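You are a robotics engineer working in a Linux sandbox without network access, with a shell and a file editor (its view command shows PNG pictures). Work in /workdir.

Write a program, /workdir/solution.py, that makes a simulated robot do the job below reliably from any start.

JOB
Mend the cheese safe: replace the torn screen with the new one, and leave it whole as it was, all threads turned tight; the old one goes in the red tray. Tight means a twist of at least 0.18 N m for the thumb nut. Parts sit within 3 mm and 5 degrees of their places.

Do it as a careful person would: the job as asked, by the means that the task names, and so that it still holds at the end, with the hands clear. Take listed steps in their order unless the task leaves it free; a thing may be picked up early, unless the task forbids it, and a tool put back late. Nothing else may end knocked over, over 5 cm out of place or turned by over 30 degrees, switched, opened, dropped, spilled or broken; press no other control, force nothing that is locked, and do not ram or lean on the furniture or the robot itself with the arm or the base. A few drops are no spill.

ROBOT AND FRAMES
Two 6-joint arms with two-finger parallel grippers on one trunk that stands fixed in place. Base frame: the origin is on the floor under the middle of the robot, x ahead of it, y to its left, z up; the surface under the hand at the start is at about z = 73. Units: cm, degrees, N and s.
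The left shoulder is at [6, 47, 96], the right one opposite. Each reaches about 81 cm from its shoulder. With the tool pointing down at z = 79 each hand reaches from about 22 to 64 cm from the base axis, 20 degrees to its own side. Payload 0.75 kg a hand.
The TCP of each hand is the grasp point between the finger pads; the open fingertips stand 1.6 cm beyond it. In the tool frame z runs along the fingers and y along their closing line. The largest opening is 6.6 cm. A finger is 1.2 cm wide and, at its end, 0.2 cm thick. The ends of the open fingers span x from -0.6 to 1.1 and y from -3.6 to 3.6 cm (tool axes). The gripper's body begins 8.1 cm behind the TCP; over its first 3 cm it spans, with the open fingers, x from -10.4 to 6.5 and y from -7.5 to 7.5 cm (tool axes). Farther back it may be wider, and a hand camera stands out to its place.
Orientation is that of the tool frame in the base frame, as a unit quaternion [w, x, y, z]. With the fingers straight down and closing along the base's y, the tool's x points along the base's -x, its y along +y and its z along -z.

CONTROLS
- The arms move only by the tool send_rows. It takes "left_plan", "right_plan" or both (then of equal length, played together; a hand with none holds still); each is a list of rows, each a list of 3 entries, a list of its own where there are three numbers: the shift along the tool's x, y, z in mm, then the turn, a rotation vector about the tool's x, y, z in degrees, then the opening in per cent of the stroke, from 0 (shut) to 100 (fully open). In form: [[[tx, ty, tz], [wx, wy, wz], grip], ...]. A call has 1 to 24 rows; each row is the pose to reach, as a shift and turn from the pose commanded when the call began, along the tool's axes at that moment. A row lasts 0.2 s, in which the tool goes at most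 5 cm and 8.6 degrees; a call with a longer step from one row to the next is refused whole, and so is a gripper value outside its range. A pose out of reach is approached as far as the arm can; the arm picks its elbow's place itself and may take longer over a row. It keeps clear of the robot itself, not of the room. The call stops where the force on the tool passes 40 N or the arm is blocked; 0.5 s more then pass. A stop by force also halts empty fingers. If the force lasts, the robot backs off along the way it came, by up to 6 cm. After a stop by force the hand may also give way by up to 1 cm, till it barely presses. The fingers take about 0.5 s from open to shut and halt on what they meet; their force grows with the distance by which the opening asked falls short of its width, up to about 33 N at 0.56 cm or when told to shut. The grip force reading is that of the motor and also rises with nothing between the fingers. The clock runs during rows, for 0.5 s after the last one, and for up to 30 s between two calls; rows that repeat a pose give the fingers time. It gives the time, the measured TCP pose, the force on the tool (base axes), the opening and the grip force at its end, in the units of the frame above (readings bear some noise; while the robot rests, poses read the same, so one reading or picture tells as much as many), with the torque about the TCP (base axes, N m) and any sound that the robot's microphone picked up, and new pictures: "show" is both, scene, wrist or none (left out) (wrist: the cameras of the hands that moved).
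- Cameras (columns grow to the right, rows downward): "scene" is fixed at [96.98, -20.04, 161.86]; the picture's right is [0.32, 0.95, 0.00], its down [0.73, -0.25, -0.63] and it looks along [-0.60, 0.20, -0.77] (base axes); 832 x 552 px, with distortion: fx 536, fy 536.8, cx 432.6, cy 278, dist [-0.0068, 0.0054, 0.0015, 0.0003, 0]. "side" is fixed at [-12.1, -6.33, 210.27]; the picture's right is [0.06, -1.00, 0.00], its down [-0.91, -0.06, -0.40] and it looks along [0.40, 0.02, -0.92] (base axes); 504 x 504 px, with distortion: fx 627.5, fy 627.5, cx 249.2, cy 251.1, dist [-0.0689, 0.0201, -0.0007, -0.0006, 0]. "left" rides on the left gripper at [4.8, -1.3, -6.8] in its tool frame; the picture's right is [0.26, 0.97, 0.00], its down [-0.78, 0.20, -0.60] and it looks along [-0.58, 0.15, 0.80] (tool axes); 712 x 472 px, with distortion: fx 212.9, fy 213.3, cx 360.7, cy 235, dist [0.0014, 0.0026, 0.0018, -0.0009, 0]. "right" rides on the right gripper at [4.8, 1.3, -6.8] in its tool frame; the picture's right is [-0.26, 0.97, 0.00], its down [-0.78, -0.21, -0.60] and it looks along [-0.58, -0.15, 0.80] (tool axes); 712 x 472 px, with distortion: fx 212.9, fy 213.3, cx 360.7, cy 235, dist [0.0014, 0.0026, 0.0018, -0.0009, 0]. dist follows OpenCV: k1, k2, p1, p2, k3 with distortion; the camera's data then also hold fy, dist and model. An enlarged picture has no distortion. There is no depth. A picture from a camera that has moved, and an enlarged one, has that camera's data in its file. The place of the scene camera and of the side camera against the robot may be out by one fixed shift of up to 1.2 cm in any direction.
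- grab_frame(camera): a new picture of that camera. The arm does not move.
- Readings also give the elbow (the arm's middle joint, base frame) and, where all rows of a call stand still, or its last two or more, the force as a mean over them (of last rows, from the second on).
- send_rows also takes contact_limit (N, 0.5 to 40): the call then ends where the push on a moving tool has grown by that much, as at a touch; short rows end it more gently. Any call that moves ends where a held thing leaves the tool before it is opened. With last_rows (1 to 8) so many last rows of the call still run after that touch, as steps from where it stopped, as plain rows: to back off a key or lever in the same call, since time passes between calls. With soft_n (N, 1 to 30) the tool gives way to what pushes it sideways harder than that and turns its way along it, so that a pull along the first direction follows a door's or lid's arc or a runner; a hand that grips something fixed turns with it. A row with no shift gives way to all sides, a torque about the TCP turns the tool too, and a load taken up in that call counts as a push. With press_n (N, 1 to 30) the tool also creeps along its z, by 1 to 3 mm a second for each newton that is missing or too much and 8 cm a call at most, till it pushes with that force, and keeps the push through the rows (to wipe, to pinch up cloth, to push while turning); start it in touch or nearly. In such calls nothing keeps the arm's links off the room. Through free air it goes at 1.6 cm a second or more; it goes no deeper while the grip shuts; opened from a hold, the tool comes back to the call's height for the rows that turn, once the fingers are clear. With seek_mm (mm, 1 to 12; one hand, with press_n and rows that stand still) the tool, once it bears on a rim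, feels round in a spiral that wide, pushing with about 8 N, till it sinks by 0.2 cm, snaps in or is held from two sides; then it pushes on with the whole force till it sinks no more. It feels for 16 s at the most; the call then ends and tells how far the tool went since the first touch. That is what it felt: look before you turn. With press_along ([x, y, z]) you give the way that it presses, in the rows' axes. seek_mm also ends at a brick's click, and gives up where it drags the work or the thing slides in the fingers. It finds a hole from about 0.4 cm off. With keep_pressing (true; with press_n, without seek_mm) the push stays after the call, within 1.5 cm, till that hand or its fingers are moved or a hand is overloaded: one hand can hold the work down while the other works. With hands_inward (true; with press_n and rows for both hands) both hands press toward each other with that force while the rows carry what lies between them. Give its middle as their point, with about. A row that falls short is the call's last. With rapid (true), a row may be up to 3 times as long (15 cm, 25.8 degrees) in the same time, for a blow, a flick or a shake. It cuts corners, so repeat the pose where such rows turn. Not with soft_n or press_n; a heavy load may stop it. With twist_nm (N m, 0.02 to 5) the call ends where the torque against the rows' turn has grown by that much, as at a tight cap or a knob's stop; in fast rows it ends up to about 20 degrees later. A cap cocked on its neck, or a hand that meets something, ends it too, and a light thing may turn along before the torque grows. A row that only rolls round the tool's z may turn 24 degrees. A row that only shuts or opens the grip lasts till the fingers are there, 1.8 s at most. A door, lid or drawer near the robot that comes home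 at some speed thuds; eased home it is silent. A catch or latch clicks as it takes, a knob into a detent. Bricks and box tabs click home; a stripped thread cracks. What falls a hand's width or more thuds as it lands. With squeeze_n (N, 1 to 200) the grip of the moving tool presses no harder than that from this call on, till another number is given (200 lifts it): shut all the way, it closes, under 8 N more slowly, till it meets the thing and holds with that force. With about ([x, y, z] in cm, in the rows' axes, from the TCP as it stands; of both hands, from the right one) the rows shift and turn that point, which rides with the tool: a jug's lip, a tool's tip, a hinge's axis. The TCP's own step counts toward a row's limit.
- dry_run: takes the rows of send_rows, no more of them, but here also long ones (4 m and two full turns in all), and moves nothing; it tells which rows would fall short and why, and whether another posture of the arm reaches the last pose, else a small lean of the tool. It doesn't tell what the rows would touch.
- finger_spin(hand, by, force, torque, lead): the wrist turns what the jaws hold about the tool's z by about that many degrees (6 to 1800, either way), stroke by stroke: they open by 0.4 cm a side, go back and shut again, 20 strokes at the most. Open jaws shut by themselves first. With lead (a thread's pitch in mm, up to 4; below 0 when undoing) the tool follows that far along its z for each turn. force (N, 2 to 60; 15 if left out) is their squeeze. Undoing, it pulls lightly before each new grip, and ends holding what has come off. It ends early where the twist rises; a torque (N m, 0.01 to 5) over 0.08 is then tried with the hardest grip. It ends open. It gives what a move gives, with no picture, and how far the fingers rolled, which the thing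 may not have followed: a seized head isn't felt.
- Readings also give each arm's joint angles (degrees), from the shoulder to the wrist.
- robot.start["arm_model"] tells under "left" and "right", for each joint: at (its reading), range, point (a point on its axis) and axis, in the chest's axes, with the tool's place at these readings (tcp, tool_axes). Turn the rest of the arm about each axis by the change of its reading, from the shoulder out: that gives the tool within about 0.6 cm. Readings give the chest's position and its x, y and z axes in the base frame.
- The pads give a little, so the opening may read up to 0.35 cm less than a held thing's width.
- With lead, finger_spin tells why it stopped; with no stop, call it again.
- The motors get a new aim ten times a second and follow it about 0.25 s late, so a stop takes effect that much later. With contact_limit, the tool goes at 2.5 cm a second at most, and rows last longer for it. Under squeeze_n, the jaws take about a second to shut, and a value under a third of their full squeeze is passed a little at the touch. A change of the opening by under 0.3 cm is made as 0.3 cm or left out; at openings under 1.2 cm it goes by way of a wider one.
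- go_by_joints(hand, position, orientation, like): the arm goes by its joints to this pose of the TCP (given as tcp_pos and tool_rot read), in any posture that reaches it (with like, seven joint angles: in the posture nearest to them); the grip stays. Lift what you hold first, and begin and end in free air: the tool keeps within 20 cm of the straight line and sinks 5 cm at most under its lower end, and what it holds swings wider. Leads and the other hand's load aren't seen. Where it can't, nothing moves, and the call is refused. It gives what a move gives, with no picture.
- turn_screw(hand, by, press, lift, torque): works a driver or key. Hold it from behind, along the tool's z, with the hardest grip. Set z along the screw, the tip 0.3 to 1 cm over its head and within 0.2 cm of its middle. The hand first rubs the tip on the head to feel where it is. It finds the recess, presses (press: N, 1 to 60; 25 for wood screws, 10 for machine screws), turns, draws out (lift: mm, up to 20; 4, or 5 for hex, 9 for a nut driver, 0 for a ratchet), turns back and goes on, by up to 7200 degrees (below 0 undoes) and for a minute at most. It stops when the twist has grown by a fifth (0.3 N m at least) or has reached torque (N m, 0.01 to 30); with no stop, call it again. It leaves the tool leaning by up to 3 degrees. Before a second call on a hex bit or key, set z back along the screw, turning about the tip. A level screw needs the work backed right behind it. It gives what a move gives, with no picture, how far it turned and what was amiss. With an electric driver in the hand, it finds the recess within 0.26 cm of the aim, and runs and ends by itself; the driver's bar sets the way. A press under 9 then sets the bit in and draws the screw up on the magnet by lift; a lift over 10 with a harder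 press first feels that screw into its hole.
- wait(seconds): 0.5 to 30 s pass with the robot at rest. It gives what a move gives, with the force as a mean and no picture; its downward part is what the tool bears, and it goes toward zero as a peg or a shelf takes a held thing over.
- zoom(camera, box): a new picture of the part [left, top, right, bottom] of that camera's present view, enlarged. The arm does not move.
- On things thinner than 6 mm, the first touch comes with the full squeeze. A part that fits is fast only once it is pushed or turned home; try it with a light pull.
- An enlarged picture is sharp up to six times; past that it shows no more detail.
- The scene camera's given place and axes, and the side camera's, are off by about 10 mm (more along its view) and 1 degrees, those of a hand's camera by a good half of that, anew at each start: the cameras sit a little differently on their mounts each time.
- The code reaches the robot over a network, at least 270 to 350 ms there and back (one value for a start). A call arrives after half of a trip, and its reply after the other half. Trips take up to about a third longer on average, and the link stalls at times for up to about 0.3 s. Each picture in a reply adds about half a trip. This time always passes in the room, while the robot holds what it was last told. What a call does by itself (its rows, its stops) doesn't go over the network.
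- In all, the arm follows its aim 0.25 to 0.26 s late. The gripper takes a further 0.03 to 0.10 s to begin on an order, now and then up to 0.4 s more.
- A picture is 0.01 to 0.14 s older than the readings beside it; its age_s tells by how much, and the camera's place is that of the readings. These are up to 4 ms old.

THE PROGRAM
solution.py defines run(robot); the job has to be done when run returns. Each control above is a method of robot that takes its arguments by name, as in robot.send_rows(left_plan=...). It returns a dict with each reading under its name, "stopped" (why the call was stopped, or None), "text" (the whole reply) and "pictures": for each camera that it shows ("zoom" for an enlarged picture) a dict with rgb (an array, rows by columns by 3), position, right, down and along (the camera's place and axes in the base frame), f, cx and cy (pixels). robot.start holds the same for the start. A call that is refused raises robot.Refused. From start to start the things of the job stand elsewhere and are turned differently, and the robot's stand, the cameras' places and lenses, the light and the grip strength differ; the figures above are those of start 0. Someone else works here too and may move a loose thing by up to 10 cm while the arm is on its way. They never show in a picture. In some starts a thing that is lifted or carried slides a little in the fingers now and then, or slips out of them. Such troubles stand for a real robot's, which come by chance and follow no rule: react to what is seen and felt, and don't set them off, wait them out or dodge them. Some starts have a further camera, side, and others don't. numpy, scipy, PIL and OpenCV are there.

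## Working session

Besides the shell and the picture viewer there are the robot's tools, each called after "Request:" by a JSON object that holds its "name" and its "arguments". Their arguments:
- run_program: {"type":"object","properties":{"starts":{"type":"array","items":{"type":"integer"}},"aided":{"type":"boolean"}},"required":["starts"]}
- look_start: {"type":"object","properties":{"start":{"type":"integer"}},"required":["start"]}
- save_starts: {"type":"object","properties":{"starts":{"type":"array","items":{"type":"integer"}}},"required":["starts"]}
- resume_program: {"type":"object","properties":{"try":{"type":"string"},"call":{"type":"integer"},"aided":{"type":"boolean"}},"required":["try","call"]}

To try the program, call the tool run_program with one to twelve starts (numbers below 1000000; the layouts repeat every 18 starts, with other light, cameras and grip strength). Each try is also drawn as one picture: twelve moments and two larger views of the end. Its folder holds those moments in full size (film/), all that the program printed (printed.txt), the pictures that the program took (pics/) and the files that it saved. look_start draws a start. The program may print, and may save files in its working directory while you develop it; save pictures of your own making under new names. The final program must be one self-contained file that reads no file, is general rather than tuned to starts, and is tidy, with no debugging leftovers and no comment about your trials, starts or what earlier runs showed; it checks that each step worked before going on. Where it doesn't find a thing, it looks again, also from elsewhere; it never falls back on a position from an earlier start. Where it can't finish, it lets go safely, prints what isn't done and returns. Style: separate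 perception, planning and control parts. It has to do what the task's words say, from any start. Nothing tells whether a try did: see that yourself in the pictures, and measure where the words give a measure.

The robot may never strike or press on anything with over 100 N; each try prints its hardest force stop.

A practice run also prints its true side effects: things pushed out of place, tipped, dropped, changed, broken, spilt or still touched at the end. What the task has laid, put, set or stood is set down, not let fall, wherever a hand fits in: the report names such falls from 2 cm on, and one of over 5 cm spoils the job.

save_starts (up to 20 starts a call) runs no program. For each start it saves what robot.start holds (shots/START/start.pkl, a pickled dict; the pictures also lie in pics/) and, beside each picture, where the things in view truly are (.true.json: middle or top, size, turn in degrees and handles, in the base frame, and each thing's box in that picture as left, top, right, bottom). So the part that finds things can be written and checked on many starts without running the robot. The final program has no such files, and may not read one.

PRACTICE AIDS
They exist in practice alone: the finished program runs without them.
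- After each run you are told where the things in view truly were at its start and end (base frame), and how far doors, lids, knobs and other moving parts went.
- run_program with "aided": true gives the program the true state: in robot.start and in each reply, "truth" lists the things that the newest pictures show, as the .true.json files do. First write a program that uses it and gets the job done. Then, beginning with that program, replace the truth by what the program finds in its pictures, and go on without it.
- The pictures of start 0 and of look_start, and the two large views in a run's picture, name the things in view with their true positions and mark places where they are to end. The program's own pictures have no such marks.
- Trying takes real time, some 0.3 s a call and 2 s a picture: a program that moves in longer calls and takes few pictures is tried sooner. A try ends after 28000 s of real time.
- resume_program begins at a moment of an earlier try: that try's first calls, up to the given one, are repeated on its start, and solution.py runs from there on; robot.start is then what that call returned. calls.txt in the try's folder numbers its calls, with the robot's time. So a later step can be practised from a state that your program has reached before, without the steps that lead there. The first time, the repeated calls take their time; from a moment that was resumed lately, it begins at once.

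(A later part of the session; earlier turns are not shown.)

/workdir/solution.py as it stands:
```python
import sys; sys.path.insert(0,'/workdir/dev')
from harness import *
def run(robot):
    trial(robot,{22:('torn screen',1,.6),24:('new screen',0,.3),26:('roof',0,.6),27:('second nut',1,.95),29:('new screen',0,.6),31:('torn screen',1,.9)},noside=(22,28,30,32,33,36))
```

Request:
{"name": "run_program", "arguments": {"starts": [22,23,24,25,26,27,28,29,30,31,32,35], "aided": true}}

```text
start 22: the program ran to its end; ended at 784 s after 336 calls; force stops 0; side effects: safe torn was dropped, not set down; picture: runs/032_start22/film.png
truly, at the start (base frame, cm): cheese safe middle [40.3, 8.0, 81.8], turned -96.0 degrees; new screen middle [56.4, 15.2, 80.4], turned -88.0 degrees; fly screen middle [39.5, 0.6, 81.6], turned -6.0 degrees; fly screen middle [47.7, 7.2, 81.6], turned -96.0 degrees; fly screen middle [41.1, 15.3, 81.6], turned -6.0 degrees; safe roof middle [40.3, 8.0, 90.2], turned -96.0 degrees; thumb nut middle [33.5, 16.6, 90.0], turned -96.0 degrees; thumb nut middle [47.1, -0.6, 90.0], turned -96.0 degrees; torn screen middle [33.0, 8.8, 81.6], turned -96.0 degrees; scrap tray top [53.0, -28.4, 73.4], turned -106.0 degrees; screen holder middle [56.4, 15.2, 74.5], turned -88.0 degrees
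truly, at the end (base frame, cm): cheese safe middle [40.5, 7.7, 81.8], turned -97.0 degrees; new screen middle [56.4, 15.2, 80.4], turned -88.0 degrees; fly screen middle [39.7, 0.4, 81.6], turned -7.0 degrees; fly screen middle [47.8, 6.9, 81.6], turned -96.0 degrees; fly screen middle [41.3, 15.1, 81.6], turned -7.0 degrees; safe roof middle [43.9, 35.4, 75.0], turned -75.0 degrees; thumb nut middle [59.9, 35.3, 73.8], turned -163.0 degrees; thumb nut middle [45.8, -11.6, 73.8], turned 62.0 degrees; torn screen middle [44.1, -10.7, 74.8], turned -14.0 degrees; scrap tray top [53.3, -28.3, 73.4], turned -108.0 degrees; red tray middle [53.3, -28.3, 74.2], turned -108.0 degrees; screen holder middle [56.4, 15.2, 74.5], turned -88.0 degrees
FAILED 6 lay the torn screen in the tray Moved('the torn screen is not where it was')

start 23: the program ran to its end; ended at 1650 s after 733 calls; force stops 0; side effects: none; picture: runs/032_start23/film.png
truly, at the start (base frame, cm): cheese safe middle [45.6, 6.7, 81.8], turned -106.0 degrees; new screen middle [63.8, 23.2, 80.4], turned -87.0 degrees; fly screen middle [43.5, -0.4, 81.6], turned -16.0 degrees; fly screen middle [52.7, 4.7, 81.6], turned -106.0 degrees; fly screen middle [47.6, 13.8, 81.6], turned -16.0 degrees; safe roof middle [45.6, 6.7, 90.2], turned -106.0 degrees; thumb nut middle [40.2, 16.3, 90.0], turned -106.0 degrees; thumb nut middle [50.9, -2.9, 90.0], turned -106.0 degrees; torn screen middle [38.5, 8.7, 81.6], turned -106.0 degrees; scrap tray top [49.9, -25.6, 73.4], turned -113.0 degrees; red tray middle [49.9, -25.6, 74.2], turned -113.0 degrees
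truly, at the end (base frame, cm): cheese safe middle [46.2, 6.3, 81.8], turned -109.0 degrees; new screen middle [39.2, 8.8, 81.6], turned -109.0 degrees; fly screen middle [43.7, -0.7, 81.6], turned -19.0 degrees; fly screen middle [53.2, 3.9, 81.6], turned -109.0 degrees; fly screen middle [48.6, 13.3, 81.6], turned -19.0 degrees; safe roof middle [46.3, 6.3, 90.2], turned -109.0 degrees; thumb nut middle [41.4, 16.2, 90.0], turned 80.0 degrees; thumb nut middle [51.0, -3.5, 90.0], turned 36.0 degrees; torn screen middle [50.0, -26.0, 73.7], turned 67.0 degrees; scrap tray top [50.0, -25.4, 73.4], turned -113.0 degrees; red tray middle [50.0, -25.4, 74.2], turned -113.0 degrees

start 24: the program ran to its end; ended at 865 s after 403 calls; force stops 0; side effects: none; picture: runs/032_start24/film.png
truly, at the start (base frame, cm): cheese safe middle [40.5, 6.7, 81.8], turned -81.0 degrees; new screen middle [58.5, 30.3, 80.4], turned -95.0 degrees; fly screen middle [41.7, -0.6, 81.6], turned 9.0 degrees; fly screen middle [47.8, 7.9, 81.6], turned -81.0 degrees; fly screen middle [39.3, 14.0, 81.6], turned 9.0 degrees; safe roof middle [40.5, 6.7, 90.2], turned -81.0 degrees; thumb nut middle [31.6, 13.1, 90.0], turned -81.0 degrees; thumb nut middle [49.4, 0.3, 90.0], turned -81.0 degrees; torn screen middle [33.2, 5.5, 81.6], turned -81.0 degrees; scrap tray top [57.5, -24.1, 73.4], turned -86.0 degrees; screen holder middle [58.5, 30.3, 74.5], turned -95.0 degrees; red tray middle [57.5, -24.1, 74.2], turned -86.0 degrees
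truly, at the end (base frame, cm): cheese safe middle [40.8, 6.5, 81.8], turned -81.0 degrees; new screen middle [63.4, 46.0, 73.9], turned -95.0 degrees; fly screen middle [42.0, -0.8, 81.6], turned 9.0 degrees; fly screen middle [48.1, 7.7, 81.6], turned -81.0 degrees; fly screen middle [39.6, 13.8, 81.6], turned 9.0 degrees; safe roof middle [45.9, 49.5, 75.0], turned -29.0 degrees; thumb nut middle [41.9, 29.4, 73.8], turned -173.0 degrees; thumb nut middle [42.2, -14.7, 73.8], turned 41.0 degrees; torn screen middle [57.3, -24.0, 73.7], turned 5.0 degrees; scrap tray top [57.8, -24.1, 73.4], turned -85.0 degrees; screen holder middle [58.6, 30.3, 74.5], turned -96.0 degrees
FAILED 7 put in the new screen Moved('the new screen is not where it was')

start 25: the program ran to its end; ended at 1934 s after 889 calls; force stops 0; side effects: none; picture: runs/032_start25/film.png
truly, at the start (base frame, cm): cheese safe middle [42.9, 3.6, 81.8], turned -69.0 degrees; new screen middle [50.7, 31.7, 80.4], turned -74.0 degrees; fly screen middle [45.5, -3.4, 81.6], turned 21.0 degrees; fly screen middle [49.9, 6.2, 81.6], turned -69.0 degrees; fly screen middle [40.3, 10.5, 81.6], turned 21.0 degrees; safe roof middle [42.9, 3.6, 90.2], turned -69.0 degrees; thumb nut middle [33.0, 8.1, 90.0], turned -69.0 degrees; thumb nut middle [52.9, -1.0, 90.0], turned -69.0 degrees; torn screen middle [36.0, 1.0, 81.6], turned -69.0 degrees; scrap tray top [46.3, -22.8, 73.4], turned -103.0 degrees; screen holder middle [50.7, 31.7, 74.5], turned -74.0 degrees; red tray middle [46.3, -22.8, 74.2], turned -103.0 degrees
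truly, at the end (base frame, cm): cheese safe middle [43.6, 4.5, 81.8], turned -63.0 degrees; new screen middle [37.1, 1.1, 81.6], turned -63.0 degrees; fly screen middle [47.0, -2.2, 81.6], turned 27.0 degrees; fly screen middle [50.2, 7.8, 81.6], turned -63.0 degrees; fly screen middle [40.3, 11.0, 81.6], turned 27.0 degrees; safe roof middle [43.7, 4.4, 90.2], turned -63.0 degrees; thumb nut middle [33.2, 7.9, 90.0], turned -41.0 degrees; thumb nut middle [54.1, 1.0, 90.0], turned 18.0 degrees; torn screen middle [48.0, -23.1, 73.7], turned -12.0 degrees; scrap tray top [46.2, -22.8, 73.4], turned -102.0 degrees; screen holder middle [50.6, 31.7, 74.5], turned -74.0 degrees; red tray middle [46.2, -22.8, 74.2], turned -102.0 degrees

start 26: the program ran to its end; ended at 1408 s after 674 calls; force stops 0; side effects: none; picture: runs/032_start26/film.png
truly, at the start (base frame, cm): cheese safe middle [40.0, -1.0, 81.8], turned -115.0 degrees; new screen middle [46.1, 29.5, 80.4], turned -110.0 degrees; fly screen middle [36.8, -7.7, 81.6], turned -25.0 degrees; fly screen middle [46.6, -4.2, 81.6], turned -115.0 degrees; fly screen middle [43.1, 5.6, 81.6], turned -25.0 degrees; safe roof middle [40.0, -1.0, 90.2], turned -115.0 degrees; thumb nut middle [36.3, 9.3, 90.0], turned -115.0 degrees; thumb nut middle [43.6, -11.4, 90.0], turned -115.0 degrees; torn screen middle [33.3, 2.1, 81.6], turned -115.0 degrees; scrap tray top [36.9, -25.9, 73.4], turned -108.0 degrees; red tray middle [36.9, -25.9, 74.2], turned -108.0 degrees; screen holder middle [46.1, 29.5, 74.5], turned -110.0 degrees
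truly, at the end (base frame, cm): cheese safe middle [39.7, -0.8, 81.8], turned -118.0 degrees; new screen middle [33.2, 2.7, 81.6], turned -118.0 degrees; fly screen middle [36.2, -7.3, 81.6], turned -28.0 degrees; fly screen middle [46.2, -4.2, 81.6], turned -118.0 degrees; fly screen middle [43.2, 5.7, 81.6], turned -28.0 degrees; safe roof middle [39.8, -0.7, 90.2], turned -118.0 degrees; thumb nut middle [36.5, 9.7, 90.0], turned 37.0 degrees; thumb nut middle [42.9, -11.3, 90.0], turned 53.0 degrees; torn screen middle [36.7, -26.4, 73.7], turned 72.0 degrees; scrap tray top [37.0, -25.8, 73.4], turned -108.0 degrees; red tray middle [37.0, -25.8, 74.2], turned -108.0 degrees; screen holder middle [45.9, 29.6, 74.5], turned -111.0 degrees
truly, parts that move: pink pastry box inner wall turns from 90 (shut) to 0 (open) degrees: 0 at the start, 0 to 0 on the way, 0 at the end

start 27: the program ran to its end; ended at 1230 s after 540 calls; force stops 0; side effects: none; picture: runs/032_start27/film.png
truly, at the start (base frame, cm): cheese safe middle [34.1, -3.8, 81.8], turned -80.0 degrees; new screen middle [49.1, 26.8, 80.4], turned -85.0 degrees; fly screen middle [35.4, -11.0, 81.6], turned 10.0 degrees; fly screen middle [41.3, -2.5, 81.6], turned -80.0 degrees; fly screen middle [32.8, 3.5, 81.6], turned 10.0 degrees; safe roof middle [34.1, -3.8, 90.2], turned -80.0 degrees; thumb nut middle [25.1, 2.5, 90.0], turned -80.0 degrees; thumb nut middle [43.1, -10.0, 90.0], turned -80.0 degrees; torn screen middle [26.8, -5.1, 81.6], turned -80.0 degrees; scrap tray top [35.7, -29.1, 73.4], turned -100.0 degrees; red tray middle [35.7, -29.1, 74.2], turned -100.0 degrees; screen holder middle [49.1, 26.8, 74.5], turned -85.0 degrees
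truly, at the end (base frame, cm): cheese safe middle [34.0, -4.0, 81.8], turned -80.0 degrees; new screen middle [26.6, -5.3, 81.6], turned -80.0 degrees; fly screen middle [35.2, -11.3, 81.6], turned 10.0 degrees; fly screen middle [41.2, -2.8, 81.6], turned -80.0 degrees; fly screen middle [32.6, 3.2, 81.6], turned 10.0 degrees; safe roof middle [34.0, -4.1, 90.2], turned -80.0 degrees; thumb nut middle [54.7, -16.7, 73.8], turned 110.0 degrees; torn screen middle [35.4, -29.6, 73.7], turned 82.0 degrees; scrap tray top [35.7, -29.1, 73.4], turned -99.0 degrees; screen holder middle [49.0, 26.8, 74.5], turned -85.0 degrees; red tray middle [35.7, -29.1, 74.2], turned -99.0 degrees
FAILED 9 screw the second nut back on Trouble('neither hand can take the second nut')

start 28: the program ran to its end; ended at 1648 s after 781 calls; force stops 0; side effects: none; picture: runs/032_start28/film.png
truly, at the start (base frame, cm): cheese safe middle [41.8, 6.5, 81.8], turned -125.0 degrees; new screen middle [52.7, 31.2, 80.4], turned -57.0 degrees; fly screen middle [37.6, 0.4, 81.6], turned -35.0 degrees; fly screen middle [47.9, 2.3, 81.6], turned -125.0 degrees; fly screen middle [46.1, 12.6, 81.6], turned -35.0 degrees; safe roof middle [41.8, 6.5, 90.2], turned -125.0 degrees; thumb nut middle [39.9, 17.3, 90.0], turned -125.0 degrees; thumb nut middle [43.8, -4.3, 90.0], turned -125.0 degrees; torn screen middle [35.8, 10.7, 81.6], turned -125.0 degrees; scrap tray top [54.5, -22.3, 73.4], turned -68.0 degrees; screen holder middle [52.7, 31.2, 74.5], turned -57.0 degrees
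truly, at the end (base frame, cm): cheese safe middle [40.5, 6.1, 81.8], turned -130.0 degrees; new screen middle [34.8, 10.9, 81.6], turned -130.0 degrees; fly screen middle [35.7, 0.5, 81.6], turned -40.0 degrees; fly screen middle [46.1, 1.3, 81.6], turned -130.0 degrees; fly screen middle [45.3, 11.7, 81.6], turned -41.0 degrees; safe roof middle [40.5, 6.2, 90.2], turned -130.0 degrees; thumb nut middle [39.6, 17.0, 90.0], turned -57.0 degrees; thumb nut middle [41.3, -4.8, 90.0], turned -95.0 degrees; torn screen middle [54.6, -23.2, 73.7], turned 112.0 degrees; scrap tray top [54.5, -22.1, 73.4], turned -68.0 degrees; screen holder middle [52.6, 31.2, 74.5], turned -57.0 degrees

start 29: the program ran to its end; ended at 743 s after 378 calls; force stops 1, the hardest at 52 N; side effects: none; picture: runs/032_start29/film.png
truly, at the start (base frame, cm): cheese safe middle [40.9, 3.5, 81.8], turned -114.0 degrees; new screen middle [48.1, 31.0, 80.4], turned -94.0 degrees; fly screen middle [37.8, -3.3, 81.6], turned -24.0 degrees; fly screen middle [47.6, 0.4, 81.6], turned -114.0 degrees; fly screen middle [43.9, 10.2, 81.6], turned -24.0 degrees; safe roof middle [40.9, 3.5, 90.2], turned -114.0 degrees; thumb nut middle [37.0, 13.7, 90.0], turned -114.0 degrees; thumb nut middle [44.7, -6.8, 90.0], turned -114.0 degrees; torn screen middle [34.1, 6.5, 81.6], turned -114.0 degrees; scrap tray top [40.5, -23.4, 73.4], turned -89.0 degrees; screen holder middle [48.1, 31.0, 74.5], turned -94.0 degrees; red tray middle [40.5, -23.4, 74.2], turned -89.0 degrees
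truly, at the end (base frame, cm): cheese safe middle [40.8, 3.2, 81.8], turned -114.0 degrees; new screen middle [43.3, 23.4, 75.5], turned -2.0 degrees; fly screen middle [37.8, -3.5, 81.6], turned -24.0 degrees; fly screen middle [47.5, 0.2, 81.6], turned -114.0 degrees; fly screen middle [43.8, 9.9, 81.6], turned -24.0 degrees; safe roof middle [50.7, 52.9, 75.0], turned -90.0 degrees; thumb nut middle [58.6, 26.9, 73.8], turned 155.0 degrees; thumb nut middle [56.0, -25.2, 73.8], turned 67.0 degrees; torn screen middle [41.0, -23.5, 73.7], turned 1.0 degrees; scrap tray top [40.7, -23.4, 73.4], turned -89.0 degrees; screen holder middle [50.2, 29.6, 74.5], turned -92.0 degrees; red tray middle [40.7, -23.4, 74.2], turned -89.0 degrees
FAILED 7 put in the new screen Stopped('the left arm stopped in row 1 (left hand): the force on the tool passed its limit at 52 N (the readings are from after the stop); the commanded pose is now the measured one')

start 30: the program ran to its end; ended at 1403 s after 697 calls; force stops 0; side effects: none; picture: runs/032_start30/film.png
truly, at the start (base frame, cm): cheese safe middle [33.2, 11.8, 81.8], turned -40.0 degrees; new screen middle [38.4, 32.2, 80.4], turned -55.0 degrees; fly screen middle [38.9, 7.0, 81.6], turned 50.0 degrees; fly screen middle [38.0, 17.4, 81.6], turned -40.0 degrees; fly screen middle [27.6, 16.6, 81.6], turned 50.0 degrees; safe roof middle [33.2, 11.8, 90.2], turned -40.0 degrees; thumb nut middle [22.3, 10.9, 90.0], turned -40.0 degrees; thumb nut middle [44.2, 12.7, 90.0], turned -40.0 degrees; torn screen middle [28.4, 6.2, 81.6], turned -40.0 degrees; scrap tray top [67.1, -16.7, 73.4], turned -49.0 degrees; screen holder middle [38.4, 32.2, 74.5], turned -55.0 degrees
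truly, at the end (base frame, cm): cheese safe middle [32.6, 12.2, 81.8], turned -37.0 degrees; new screen middle [28.1, 6.3, 81.6], turned -37.0 degrees; fly screen middle [38.5, 7.8, 81.6], turned 53.0 degrees; fly screen middle [37.1, 18.2, 81.6], turned -37.0 degrees; fly screen middle [26.7, 16.6, 81.6], turned 53.0 degrees; safe roof middle [32.5, 12.4, 90.2], turned -37.0 degrees; thumb nut middle [21.7, 10.7, 90.0], turned 66.0 degrees; thumb nut middle [43.4, 13.7, 90.0], turned -176.0 degrees; torn screen middle [68.0, -15.7, 73.7], turned 41.0 degrees; scrap tray top [66.7, -16.9, 73.4], turned -49.0 degrees; screen holder middle [38.4, 32.1, 74.5], turned -55.0 degrees

start 31: the program ran to its end; ended at 756 s after 359 calls; force stops 4, the hardest at 48 N; side effects: safe torn was dropped, not set down; picture: runs/032_start31/film.png
truly, at the start (base frame, cm): cheese safe middle [42.1, 2.7, 81.8], turned -77.0 degrees; new screen middle [47.4, 26.5, 80.4], turned -97.0 degrees; fly screen middle [43.8, -4.5, 81.6], turned 13.0 degrees; fly screen middle [49.3, 4.4, 81.6], turned -77.0 degrees; fly screen middle [40.4, 9.9, 81.6], turned 13.0 degrees; safe roof middle [42.1, 2.7, 90.2], turned -77.0 degrees; thumb nut middle [32.8, 8.5, 90.0], turned -77.0 degrees; thumb nut middle [51.5, -3.0, 90.0], turned -77.0 degrees; torn screen middle [34.9, 1.0, 81.6], turned -77.0 degrees; scrap tray top [41.8, -23.9, 73.4], turned -112.0 degrees; screen holder middle [47.4, 26.5, 74.5], turned -97.0 degrees; red tray middle [41.8, -23.9, 74.2], turned -112.0 degrees
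truly, at the end (base frame, cm): cheese safe middle [42.2, 2.8, 81.8], turned -77.0 degrees; new screen middle [47.4, 26.5, 80.4], turned -97.0 degrees; fly screen middle [44.0, -4.4, 81.6], turned 13.0 degrees; fly screen middle [49.5, 4.5, 81.6], turned -77.0 degrees; fly screen middle [40.5, 10.0, 81.6], turned 13.0 degrees; safe roof middle [50.1, 48.7, 75.0], turned -90.0 degrees; thumb nut middle [33.7, 26.9, 73.8], turned 172.0 degrees; thumb nut middle [45.8, -41.1, 73.8], turned 25.0 degrees; torn screen middle [42.9, -27.4, 74.9], turned 69.0 degrees; scrap tray top [42.0, -23.7, 73.4], turned -111.0 degrees; red tray middle [42.0, -23.7, 74.2], turned -111.0 degrees; screen holder middle [47.4, 26.5, 74.5], turned -97.0 degrees
FAILED 6 lay the torn screen in the tray Stopped('the right arm stopped in row 1 (right hand): the force on the tool passed its limit at 45 N (the readings are from after the stop); the commanded pose is now the measured one')

start 32: the program ran to its end; ended at 2013 s after 805 calls; force stops 0; side effects: none; picture: runs/032_start32/film.png
truly, at the start (base frame, cm): cheese safe middle [39.7, 8.4, 81.8], turned -36.0 degrees; new screen middle [28.4, 30.8, 80.4], turned -37.0 degrees; fly screen middle [45.7, 4.0, 81.6], turned 54.0 degrees; fly screen middle [44.0, 14.3, 81.6], turned -36.0 degrees; fly screen middle [33.7, 12.7, 81.6], turned 54.0 degrees; safe roof middle [39.7, 8.4, 90.2], turned -36.0 degrees; thumb nut middle [28.8, 6.7, 90.0], turned -36.0 degrees; thumb nut middle [50.5, 10.0, 90.0], turned -36.0 degrees; torn screen middle [35.3, 2.4, 81.6], turned -36.0 degrees; scrap tray top [64.8, -14.4, 73.4], turned -43.0 degrees; screen holder middle [28.4, 30.8, 74.5], turned -37.0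 degrees; red tray middle [64.8, -14.4, 74.2], turned -43.0 degrees
truly, at the end (base frame, cm): cheese safe middle [40.6, 9.7, 81.8], turned -40.0 degrees; new screen middle [35.8, 4.1, 81.6], turned -40.0 degrees; fly screen middle [46.2, 5.0, 81.6], turned 50.0 degrees; fly screen middle [45.4, 15.4, 81.6], turned -40.0 degrees; fly screen middle [34.9, 14.5, 81.6], turned 50.0 degrees; safe roof middle [40.6, 9.7, 90.2], turned -41.0 degrees; thumb nut middle [29.6, 8.8, 90.0], turned 37.0 degrees; thumb nut middle [51.5, 10.6, 90.0], turned 111.0 degrees; torn screen middle [65.3, -13.8, 73.7], turned 47.0 degrees; scrap tray top [64.8, -14.3, 73.4], turned -42.0 degrees; screen holder middle [28.4, 30.8, 74.5], turned -37.0 degrees

start 35: the program ran to its end; ended at 1750 s after 748 calls; force stops 0; side effects: none; picture: runs/032_start35/film.png
truly, at the start (base frame, cm): cheese safe middle [41.4, 2.9, 81.8], turned -81.0 degrees; new screen middle [58.4, 6.0, 80.4], turned -93.0 degrees; fly screen middle [42.6, -4.4, 81.6], turned 9.0 degrees; fly screen middle [48.8, 4.1, 81.6], turned -81.0 degrees; fly screen middle [40.3, 10.2, 81.6], turned 9.0 degrees; safe roof middle [41.4, 2.9, 90.2], turned -81.0 degrees; thumb nut middle [32.6, 9.4, 90.0], turned -81.0 degrees; thumb nut middle [50.3, -3.5, 90.0], turned -81.0 degrees; torn screen middle [34.1, 1.8, 81.6], turned -81.0 degrees; scrap tray top [48.0, -38.8, 73.4], turned 128.0 degrees; red tray middle [48.0, -38.8, 74.2], turned 128.0 degrees; screen holder middle [58.4, 6.0, 74.5], turned -93.0 degrees
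truly, at the end (base frame, cm): cheese safe middle [42.2, 2.5, 81.8], turned -85.0 degrees; new screen middle [34.8, 1.9, 81.6], turned -85.0 degrees; fly screen middle [42.8, -4.9, 81.6], turned 5.0 degrees; fly screen middle [49.7, 3.2, 81.6], turned -85.0 degrees; fly screen middle [41.6, 9.9, 81.6], turned 5.0 degrees; safe roof middle [42.2, 2.6, 90.2], turned -85.0 degrees; thumb nut middle [33.9, 9.6, 90.0], turned 46.0 degrees; thumb nut middle [50.6, -4.6, 90.0], turned -1.0 degrees; torn screen middle [49.5, -37.7, 73.7], turned 39.0 degrees; scrap tray top [48.1, -38.8, 73.4], turned 129.0 degrees; red tray middle [48.1, -38.8, 74.2], turned 129.0 degrees
```

```bash
cd /workdir && ls src dev && python dev/build.py solution.py && wc -l solution.py src/* && cp -r src bak/src_10 && ls runs | tail -15
```

```text
dev:
__pycache__
build.py
core.py
ed.py
ex.py
harness.py
lib0.py
old_control.py
res1.pkl
res2.pkl
short.py
stub.py
t1.py
t10.py
t11.py
t12.py
t13.py
t14.py
t15.py
t16.py
t17.py
t18.py
t19.py
t2.py
t20.py
t21.py
t22.py
t23.py
t24.py
t25.py
t26.py
t27.py
t28.py
t29.py
t3.py
t30.py
t31.py
t32.py
t33.py
t34.py
t35.py
t36.py
t37.py
t4.py
t41.py
t42.py
t43.py
t5.py
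t6.py
t7.py
t8.py
t9.py
v.py
vis0.py

src:
a_geometry.py
b_shapes.py
c_picture.py
d_world.py
e_search.py
f_plan.py
g_control.py
h_crew.py
i_job.py
unused ['run']
undefined []
unknown attrs []
long [] lines 2455
  2454 solution.py
   188 src/a_geometry.py
   195 src/b_shapes.py
   233 src/c_picture.py
   259 src/d_world.py
   102 src/e_search.py
   465 src/f_plan.py
   171 src/g_control.py
   285 src/h_crew.py
   574 src/i_job.py
  4926 total
030_start7
030_start8
030_start9
032_start22
032_start23
032_start24
032_start25
032_start26
032_start27
032_start28
032_start29
032_start30
032_start31
032_start32
032_start35
```

Request:
{"name": "run_program", "arguments": {"starts": [100,101,102,103,104,105,106,107,108,109,110,111]}}

```text
start 100: the program ran to its end; ended at 921 s after 318 calls; force stops 0; side effects: safe nut on the floor; picture: runs/033_start100/film.png
truly, at the start (base frame, cm): cheese safe middle [41.8, 6.5, 81.8], turned -125.0 degrees; new screen middle [52.7, 31.2, 80.4], turned -57.0 degrees; fly screen middle [37.6, 0.4, 81.6], turned -35.0 degrees; fly screen middle [47.9, 2.3, 81.6], turned -125.0 degrees; fly screen middle [46.1, 12.6, 81.6], turned -35.0 degrees; safe roof middle [41.8, 6.5, 90.2], turned -125.0 degrees; thumb nut middle [39.9, 17.3, 90.0], turned -125.0 degrees; thumb nut middle [43.8, -4.3, 90.0], turned -125.0 degrees; torn screen middle [35.8, 10.7, 81.6], turned -125.0 degrees; scrap tray top [54.5, -22.3, 73.4], turned -68.0 degrees; screen holder middle [52.7, 31.2, 74.5], turned -57.0 degrees
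truly, at the end (base frame, cm): cheese safe middle [41.8, 6.4, 81.8], turned -125.0 degrees; new screen middle [52.7, 31.2, 80.4], turned -57.0 degrees; fly screen middle [37.6, 0.3, 81.6], turned -35.0 degrees; fly screen middle [47.9, 2.2, 81.6], turned -125.0 degrees; fly screen middle [46.0, 12.5, 81.6], turned -35.0 degrees; safe roof middle [41.8, 6.4, 90.2], turned -125.0 degrees; thumb nut middle [39.9, 17.2, 90.0], turned -125.0 degrees; torn screen middle [35.8, 10.7, 81.6], turned -125.0 degrees; scrap tray top [54.5, -22.3, 73.4], turned -68.0 degrees; screen holder middle [52.7, 31.2, 74.5], turned -57.0 degrees
Could not take off the first nut: the first nut was not found.
Not done: take off the first nut; take off the second nut; take off the roof; pull out the torn screen; lay the torn screen in the tray; put in the new screen; put the roof back; screw the second nut back on; screw the first nut back on; draw the hands clear.

start 101: the program ran to its end; ended at 1135 s after 538 calls; force stops 0; side effects: none; picture: runs/033_start101/film.png
truly, at the start (base frame, cm): cheese safe middle [40.9, 3.5, 81.8], turned -114.0 degrees; new screen middle [48.1, 31.0, 80.4], turned -95.0 degrees; fly screen middle [37.8, -3.3, 81.6], turned -24.0 degrees; fly screen middle [47.6, 0.4, 81.6], turned -114.0 degrees; fly screen middle [43.9, 10.2, 81.6], turned -24.0 degrees; safe roof middle [40.9, 3.5, 90.2], turned -114.0 degrees; thumb nut middle [37.0, 13.7, 90.0], turned -114.0 degrees; thumb nut middle [44.7, -6.8, 90.0], turned -114.0 degrees; torn screen middle [34.1, 6.5, 81.6], turned -114.0 degrees; scrap tray top [40.4, -23.4, 73.4], turned -89.0 degrees; red tray middle [40.4, -23.4, 74.2], turned -89.0 degrees
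truly, at the end (base frame, cm): cheese safe middle [40.7, 3.7, 81.8], turned -116.0 degrees; new screen middle [34.1, 6.9, 81.6], turned -116.0 degrees; fly screen middle [37.5, -3.0, 81.6], turned -26.0 degrees; fly screen middle [47.4, 0.5, 81.6], turned -116.0 degrees; fly screen middle [43.9, 10.4, 81.6], turned -26.0 degrees; safe roof middle [50.4, 52.9, 75.0], turned -90.0 degrees; thumb nut middle [60.5, 34.5, 73.8], turned 156.0 degrees; thumb nut middle [56.1, -25.3, 73.8], turned 69.0 degrees; torn screen middle [42.5, -23.7, 73.7], turned 1.0 degrees; scrap tray top [40.7, -23.4, 73.4], turned -89.0 degrees; red tray middle [40.7, -23.4, 74.2], turned -89.0 degrees; screen holder middle [48.0, 31.0, 74.5], turned -94.0 degrees
truly, parts that move: pink pastry box right front ear turns from 90 (shut) to 0 (open) degrees: -0 at the start, -0 to -0 on the way, -0 at the end; pink pastry box inner wall turns from 90 (shut) to 0 (open) degrees: 0 at the start, 0 to 0 on the way, 0 at the end
Could not put the roof back: the safe is not where it was.
Not done: put the roof back; screw the second nut back on; screw the first nut back on; draw the hands clear.

start 102: the program ran to its end; ended at 1567 s after 769 calls; force stops 0; side effects: none; picture: runs/033_start102/film.png
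truly, at the start (base frame, cm): cheese safe middle [33.2, 11.8, 81.8], turned -40.0 degrees; new screen middle [38.4, 32.1, 80.4], turned -55.0 degrees; fly screen middle [38.9, 7.0, 81.6], turned 50.0 degrees; fly screen middle [38.0, 17.4, 81.6], turned -40.0 degrees; safe roof middle [33.2, 11.8, 90.2], turned -40.0 degrees; thumb nut middle [22.3, 10.9, 90.0], turned -40.0 degrees; thumb nut middle [44.2, 12.6, 90.0], turned -40.0 degrees; torn screen middle [28.4, 6.1, 81.6], turned -40.0 degrees; scrap tray top [67.0, -16.8, 73.4], turned -49.0 degrees; screen holder middle [38.4, 32.1, 74.5], turned -55.0 degrees
truly, at the end (base frame, cm): cheese safe middle [33.1, 13.2, 81.8], turned -39.0 degrees; new screen middle [28.5, 7.4, 81.6], turned -39.0 degrees; fly screen middle [38.8, 8.6, 81.6], turned 51.0 degrees; fly screen middle [37.7, 19.0, 81.6], turned -39.0 degrees; fly screen middle [27.3, 17.8, 81.6], turned 51.0 degrees; safe roof middle [33.0, 13.3, 90.2], turned -39.0 degrees; thumb nut middle [22.2, 11.9, 90.0], turned 80.0 degrees; thumb nut middle [44.0, 14.4, 90.0], turned 168.0 degrees; torn screen middle [68.1, -15.2, 73.7], turned 40.0 degrees; scrap tray top [66.9, -16.6, 73.4], turned -50.0 degrees; screen holder middle [38.4, 32.1, 74.5], turned -55.0 degrees
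The cheese safe is mended.

start 103: the program ran to its end; ended at 1739 s after 807 calls; force stops 0; side effects: none; picture: runs/033_start103/film.png
truly, at the start (base frame, cm): cheese safe middle [42.1, 2.7, 81.8], turned -77.0 degrees; new screen middle [47.4, 26.5, 80.4], turned -97.0 degrees; fly screen middle [43.8, -4.5, 81.6], turned 13.0 degrees; fly screen middle [49.3, 4.5, 81.6], turned -77.0 degrees; fly screen middle [40.4, 9.9, 81.6], turned 13.0 degrees; safe roof middle [42.1, 2.7, 90.2], turned -77.0 degrees; thumb nut middle [32.8, 8.5, 90.0], turned -77.0 degrees; thumb nut middle [51.5, -3.0, 90.0], turned -77.0 degrees; torn screen middle [34.9, 1.0, 81.6], turned -77.0 degrees; scrap tray top [41.8, -23.9, 73.4], turned -112.0 degrees; red tray middle [41.8, -23.9, 74.2], turned -112.0 degrees; screen holder middle [47.4, 26.5, 74.5], turned -97.0 degrees
truly, at the end (base frame, cm): cheese safe middle [42.9, 2.8, 81.8], turned -79.0 degrees; new screen middle [35.6, 1.4, 81.6], turned -79.0 degrees; fly screen middle [44.4, -4.4, 81.6], turned 11.0 degrees; fly screen middle [50.2, 4.3, 81.6], turned -79.0 degrees; fly screen middle [41.5, 10.1, 81.6], turned 11.0 degrees; safe roof middle [43.0, 2.8, 90.2], turned -79.0 degrees; thumb nut middle [33.8, 8.9, 90.0], turned 125.0 degrees; thumb nut middle [52.0, -3.3, 90.0], turned 6.0 degrees; torn screen middle [41.6, -24.3, 73.7], turned 70.0 degrees; scrap tray top [41.9, -23.7, 73.4], turned -112.0 degrees; red tray middle [41.9, -23.7, 74.2], turned -112.0 degrees; screen holder middle [47.4, 26.6, 74.5], turned -97.0 degrees
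The cheese safe is mended.

start 104: the program ran to its end; ended at 1027 s after 453 calls; force stops 0; side effects: none; picture: runs/033_start104/film.png
truly, at the start (base frame, cm): cheese safe middle [39.7, 8.4, 81.8], turned -36.0 degrees; new screen middle [28.4, 30.8, 80.4], turned -37.0 degrees; fly screen middle [45.7, 4.0, 81.6], turned 54.0 degrees; fly screen middle [44.0, 14.3, 81.6], turned -36.0 degrees; fly screen middle [33.7, 12.7, 81.6], turned 54.0 degrees; safe roof middle [39.7, 8.4, 90.2], turned -36.0 degrees; thumb nut middle [28.8, 6.7, 90.0], turned -36.0 degrees; thumb nut middle [50.5, 10.0, 90.0], turned -36.0 degrees; torn screen middle [35.3, 2.4, 81.6], turned -36.0 degrees; scrap tray top [64.8, -14.4, 73.4], turned -43.0 degrees; screen holder middle [28.4, 30.8, 74.5], turned -37.0 degrees; red tray middle [64.8, -14.4, 74.2], turned -43.0 degrees
truly, at the end (base frame, cm): cheese safe middle [39.8, 8.9, 81.8], turned -36.0 degrees; new screen middle [59.4, 52.4, 73.3], turned -4.0 degrees; fly screen middle [45.9, 4.6, 81.6], turned 54.0 degrees; fly screen middle [44.3, 14.9, 81.6], turned -36.0 degrees; fly screen middle [33.9, 13.3, 81.6], turned 54.0 degrees; safe roof middle [53.2, 35.4, 75.0], turned 0.0 degrees; thumb nut middle [43.9, -14.2, 73.8], turned 171.0 degrees; thumb nut middle [37.4, 41.5, 73.8], turned 121.0 degrees; torn screen middle [66.0, -13.4, 73.7], turned 47.0 degrees; scrap tray top [65.1, -14.1, 73.4], turned -43.0 degrees; screen holder middle [28.3, 30.8, 74.5], turned -37.0 degrees
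Could not put in the new screen: the new screen would not go into its place.
Not done: put in the new screen; put the roof back; screw the second nut back on; screw the first nut back on; draw the hands clear.

start 105: the program ran to its end; ended at 1819 s after 860 calls; force stops 0; side effects: none; picture: runs/033_start105/film.png
truly, at the start (base frame, cm): cheese safe middle [43.1, 0.8, 81.8], turned -117.0 degrees; new screen middle [52.3, 30.4, 80.4], turned -76.0 degrees; fly screen middle [39.8, -5.8, 81.6], turned -27.0 degrees; fly screen middle [49.7, -2.6, 81.6], turned -117.0 degrees; fly screen middle [46.5, 7.4, 81.6], turned -27.0 degrees; safe roof middle [43.1, 0.8, 90.2], turned -117.0 degrees; thumb nut middle [39.8, 11.3, 90.0], turned -117.0 degrees; thumb nut middle [46.5, -9.6, 90.0], turned -117.0 degrees; torn screen middle [36.6, 4.2, 81.6], turned -117.0 degrees; scrap tray top [56.3, -24.7, 73.4], turned -80.0 degrees; red tray middle [56.3, -24.7, 74.2], turned -80.0 degrees
truly, at the end (base frame, cm): cheese safe middle [42.9, 1.5, 81.8], turned -124.0 degrees; new screen middle [36.8, 5.7, 81.6], turned -124.0 degrees; fly screen middle [38.7, -4.5, 81.6], turned -34.0 degrees; fly screen middle [48.9, -2.6, 81.6], turned -124.0 degrees; fly screen middle [47.0, 7.7, 81.6], turned -34.0 degrees; safe roof middle [42.9, 1.6, 90.2], turned -124.0 degrees; thumb nut middle [40.8, 12.3, 90.0], turned 57.0 degrees; thumb nut middle [44.9, -9.2, 90.0], turned 74.0 degrees; torn screen middle [56.4, -24.6, 73.7], turned 9.0 degrees; scrap tray top [56.3, -24.7, 73.4], turned -80.0 degrees; screen holder middle [52.2, 30.4, 74.5], turned -76.0 degrees
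The cheese safe is mended.

start 106: the program ran to its end; ended at 1845 s after 819 calls; force stops 0; side effects: none; picture: runs/033_start106/film.png
truly, at the start (base frame, cm): cheese safe middle [42.5, 11.1, 81.8], turned -56.0 degrees; new screen middle [52.7, 38.9, 80.4], turned -65.0 degrees; fly screen middle [46.7, 5.0, 81.6], turned 34.0 degrees; fly screen middle [48.6, 15.3, 81.6], turned -56.0 degrees; fly screen middle [38.3, 17.3, 81.6], turned 34.0 degrees; safe roof middle [42.5, 11.1, 90.2], turned -56.0 degrees; thumb nut middle [31.7, 13.2, 90.0], turned -56.0 degrees; thumb nut middle [53.3, 9.1, 90.0], turned -56.0 degrees; torn screen middle [36.4, 7.0, 81.6], turned -56.0 degrees; scrap tray top [43.6, -19.1, 73.4], turned -126.0 degrees; screen holder middle [52.7, 38.9, 74.5], turned -65.0 degrees; red tray middle [43.6, -19.1, 74.2], turned -126.0 degrees
truly, at the end (base frame, cm): cheese safe middle [43.1, 14.7, 81.8], turned -52.0 degrees; new screen middle [37.3, 10.2, 81.6], turned -52.0 degrees; fly screen middle [47.6, 8.8, 81.6], turned 38.0 degrees; fly screen middle [49.0, 19.2, 81.6], turned -53.0 degrees; fly screen middle [38.6, 20.6, 81.6], turned 38.0 degrees; safe roof middle [43.1, 14.7, 90.2], turned -52.0 degrees; thumb nut middle [32.2, 16.1, 90.0], turned 143.0 degrees; thumb nut middle [54.0, 13.3, 90.0], turned 46.0 degrees; torn screen middle [43.0, -18.7, 73.7], turned -35.0 degrees; scrap tray top [43.7, -19.1, 73.4], turned -125.0 degrees; red tray middle [43.7, -19.1, 74.2], turned -125.0 degrees; screen holder middle [52.6, 38.9, 74.5], turned -65.0 degrees
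The cheese safe is mended.

start 107: the program ran to its end; ended at 1778 s after 799 calls; force stops 0; side effects: none; picture: runs/033_start107/film.png
truly, at the start (base frame, cm): cheese safe middle [41.4, 2.9, 81.8], turned -81.0 degrees; new screen middle [58.4, 6.0, 80.4], turned -93.0 degrees; fly screen middle [42.6, -4.4, 81.6], turned 9.0 degrees; fly screen middle [48.8, 4.1, 81.6], turned -81.0 degrees; fly screen middle [40.3, 10.2, 81.6], turned 9.0 degrees; safe roof middle [41.4, 2.9, 90.2], turned -81.0 degrees; thumb nut middle [32.6, 9.4, 90.0], turned -81.0 degrees; thumb nut middle [50.3, -3.5, 90.0], turned -81.0 degrees; torn screen middle [34.1, 1.8, 81.6], turned -81.0 degrees; scrap tray top [48.0, -38.8, 73.4], turned 128.0 degrees; red tray middle [48.0, -38.8, 74.2], turned 128.0 degrees; screen holder middle [58.4, 6.0, 74.5], turned -93.0 degrees
truly, at the end (base frame, cm): cheese safe middle [41.7, 2.5, 81.8], turned -81.0 degrees; new screen middle [34.3, 1.4, 81.6], turned -81.0 degrees; fly screen middle [42.7, -4.7, 81.6], turned 9.0 degrees; fly screen middle [49.0, 3.7, 81.6], turned -81.0 degrees; fly screen middle [40.5, 9.8, 81.6], turned 8.0 degrees; safe roof middle [41.7, 2.6, 90.2], turned -81.0 degrees; thumb nut middle [32.8, 9.0, 90.0], turned 124.0 degrees; thumb nut middle [50.5, -3.9, 90.0], turned -7.0 degrees; torn screen middle [49.7, -37.8, 73.7], turned 38.0 degrees; scrap tray top [48.1, -38.7, 73.4], turned 128.0 degrees; red tray middle [48.1, -38.7, 74.2], turned 128.0 degrees
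truly, parts that move: pink pastry box inner wall turns from 90 (shut) to 0 (open) degrees: 0 at the start, 0 to 0 on the way, 0 at the end
The cheese safe is mended.

start 108: the program ran to its end; ended at 2140 s after 999 calls; force stops 0; side effects: none; picture: runs/033_start108/film.png
truly, at the start (base frame, cm): cheese safe middle [45.0, 12.9, 81.8], turned -84.0 degrees; new screen middle [61.1, 23.0, 80.4], turned -96.0 degrees; fly screen middle [45.7, 5.5, 81.6], turned 6.0 degrees; fly screen middle [52.3, 13.6, 81.6], turned -84.0 degrees; fly screen middle [44.2, 20.2, 81.6], turned 6.0 degrees; safe roof middle [45.0, 12.9, 90.2], turned -84.0 degrees; thumb nut middle [36.4, 19.7, 90.0], turned -84.0 degrees; thumb nut middle [53.5, 6.0, 90.0], turned -84.0 degrees; torn screen middle [37.6, 12.1, 81.6], turned -84.0 degrees; scrap tray top [55.4, -27.1, 73.4], turned 88.0 degrees; screen holder middle [61.1, 23.0, 74.5], turned -96.0 degrees
truly, at the end (base frame, cm): cheese safe middle [45.1, 13.7, 81.8], turned -79.0 degrees; new screen middle [37.9, 12.3, 81.6], turned -79.0 degrees; fly screen middle [46.5, 6.4, 81.6], turned 11.0 degrees; fly screen middle [52.4, 15.1, 81.6], turned -79.0 degrees; fly screen middle [43.7, 20.9, 81.6], turned 11.0 degrees; safe roof middle [45.1, 13.8, 90.2], turned -79.0 degrees; thumb nut middle [36.0, 19.8, 90.0], turned 121.0 degrees; thumb nut middle [54.2, 7.5, 90.0], turned -10.0 degrees; torn screen middle [56.3, -27.1, 73.7], turned -2.0 degrees; scrap tray top [55.6, -27.1, 73.4], turned 88.0 degrees
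The cheese safe is mended.

start 109: the program ran to its end; ended at 1848 s after 830 calls; force stops 0; side effects: none; picture: runs/033_start109/film.png
truly, at the start (base frame, cm): cheese safe middle [47.0, 7.0, 81.8], turned -87.0 degrees; new screen middle [54.6, 33.5, 80.4], turned -86.0 degrees; fly screen middle [47.4, -0.3, 81.6], turned 3.0 degrees; fly screen middle [54.4, 7.4, 81.6], turned -87.0 degrees; fly screen middle [46.7, 14.4, 81.6], turned 3.0 degrees; safe roof middle [47.0, 7.0, 90.2], turned -87.0 degrees; thumb nut middle [38.9, 14.4, 90.0], turned -87.0 degrees; thumb nut middle [55.2, -0.3, 90.0], turned -87.0 degrees; torn screen middle [39.6, 6.7, 81.6], turned -87.0 degrees; scrap tray top [57.3, -19.4, 73.4], turned -68.0 degrees; screen holder middle [54.6, 33.5, 74.5], turned -86.0 degrees; red tray middle [57.3, -19.4, 74.2], turned -68.0 degrees
truly, at the end (base frame, cm): cheese safe middle [47.6, 7.1, 81.8], turned -92.0 degrees; new screen middle [40.2, 7.4, 81.6], turned -92.0 degrees; fly screen middle [47.3, -0.3, 81.6], turned -2.0 degrees; fly screen middle [55.0, 6.9, 81.6], turned -92.0 degrees; fly screen middle [47.8, 14.5, 81.6], turned -2.0 degrees; safe roof middle [47.6, 7.0, 90.2], turned -92.0 degrees; thumb nut middle [40.1, 15.1, 90.0], turned 49.0 degrees; thumb nut middle [55.1, -0.9, 90.0], turned 32.0 degrees; torn screen middle [59.2, -18.7, 73.7], turned 22.0 degrees; scrap tray top [57.5, -19.3, 73.4], turned -68.0 degrees
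The cheese safe is mended.

start 110: the program ran to its end; ended at 1850 s after 802 calls; force stops 0; side effects: none; picture: runs/033_start110/film.png
truly, at the start (base frame, cm): cheese safe middle [43.8, -1.4, 81.8], turned -92.0 degrees; new screen middle [56.6, 30.7, 80.4], turned -98.0 degrees; fly screen middle [43.6, -8.8, 81.6], turned -2.0 degrees; fly screen middle [51.2, -1.6, 81.6], turned -92.0 degrees; fly screen middle [44.0, 6.0, 81.6], turned -2.0 degrees; safe roof middle [43.8, -1.4, 90.2], turned -92.0 degrees; thumb nut middle [36.3, 6.6, 90.0], turned -92.0 degrees; thumb nut middle [51.3, -9.4, 90.0], turned -92.0 degrees; torn screen middle [36.4, -1.2, 81.6], turned -92.0 degrees; scrap tray top [45.5, -25.1, 73.4], turned -88.0 degrees; red tray middle [45.5, -25.1, 74.2], turned -88.0 degrees; screen holder middle [56.6, 30.7, 74.5], turned -98.0 degrees
truly, at the end (base frame, cm): cheese safe middle [43.9, -1.6, 81.8], turned -91.0 degrees; new screen middle [36.5, -1.4, 81.6], turned -91.0 degrees; fly screen middle [43.8, -9.0, 81.6], turned -1.0 degrees; fly screen middle [51.4, -1.7, 81.6], turned -91.0 degrees; fly screen middle [44.1, 5.8, 81.6], turned -2.0 degrees; safe roof middle [44.0, -1.5, 90.2], turned -91.0 degrees; thumb nut middle [36.4, 6.4, 90.0], turned 100.0 degrees; thumb nut middle [51.5, -9.5, 90.0], turned 107.0 degrees; torn screen middle [45.3, -25.0, 73.7], turned 2.0 degrees; scrap tray top [45.8, -25.1, 73.4], turned -88.0 degrees; red tray middle [45.8, -25.1, 74.2], turned -88.0 degrees
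The cheese safe is mended.

start 111: the program ran to its end; ended at 1624 s after 715 calls; force stops 0; side effects: none; picture: runs/033_start111/film.png
truly, at the start (base frame, cm): cheese safe middle [45.1, -0.1, 81.8], turned -109.0 degrees; new screen middle [57.4, 27.0, 80.4], turned -122.0 degrees; fly screen middle [42.6, -7.1, 81.6], turned -19.0 degrees; fly screen middle [52.1, -2.5, 81.6], turned -109.0 degrees; fly screen middle [47.5, 6.9, 81.6], turned -19.0 degrees; safe roof middle [45.1, -0.1, 90.2], turned -109.0 degrees; thumb nut middle [40.2, 9.7, 90.0], turned -109.0 degrees; thumb nut middle [49.9, -10.0, 90.0], turned -109.0 degrees; torn screen middle [38.1, 2.3, 81.6], turned -109.0 degrees; scrap tray top [58.2, -24.0, 73.4], turned -99.0 degrees
truly, at the end (base frame, cm): cheese safe middle [45.7, -0.3, 81.8], turned -113.0 degrees; new screen middle [38.9, 2.6, 81.6], turned -113.0 degrees; fly screen middle [42.9, -7.2, 81.6], turned -23.0 degrees; fly screen middle [52.6, -3.2, 81.6], turned -113.0 degrees; fly screen middle [48.5, 6.5, 81.6], turned -23.0 degrees; safe roof middle [45.7, -0.4, 90.2], turned -113.0 degrees; thumb nut middle [41.5, 9.8, 90.0], turned 38.0 degrees; thumb nut middle [49.9, -10.5, 90.0], turned -51.0 degrees; torn screen middle [57.7, -23.8, 73.7], turned -9.0 degrees; scrap tray top [58.4, -23.9, 73.4], turned -99.0 degrees
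The cheese safe is mended.
```

```bash
cd /workdir && ls runs/033_start100 && cat runs/033_start100/printed.txt | tail -5 && ls runs/033_start100/pics | wc -l && sed -n 1,12p runs/033_start100/calls.txt | cut -c1-300
```

```text
calls.txt
film
film.png
pics
printed.txt
solution.py
Could not take off the first nut: the first nut was not found.
Not done: take off the first nut; take off the second nut; take off the roof; pull out the torn screen; lay the torn screen in the tray; put in the new screen; put the roof back; screw the second nut back on; screw the first nut back on; draw the hands clear.
320
1 2.9 s send_rows
2 6.4 s send_rows
3 6.7 s grab_frame
4 7.2 s grab_frame
5 7.7 s grab_frame
6 8.1 s grab_frame
7 12.0 s send_rows
8 12.3 s grab_frame
9 15.8 s send_rows
10 16.1 s grab_frame
11 19.5 s send_rows
12 19.8 s grab_frame
```

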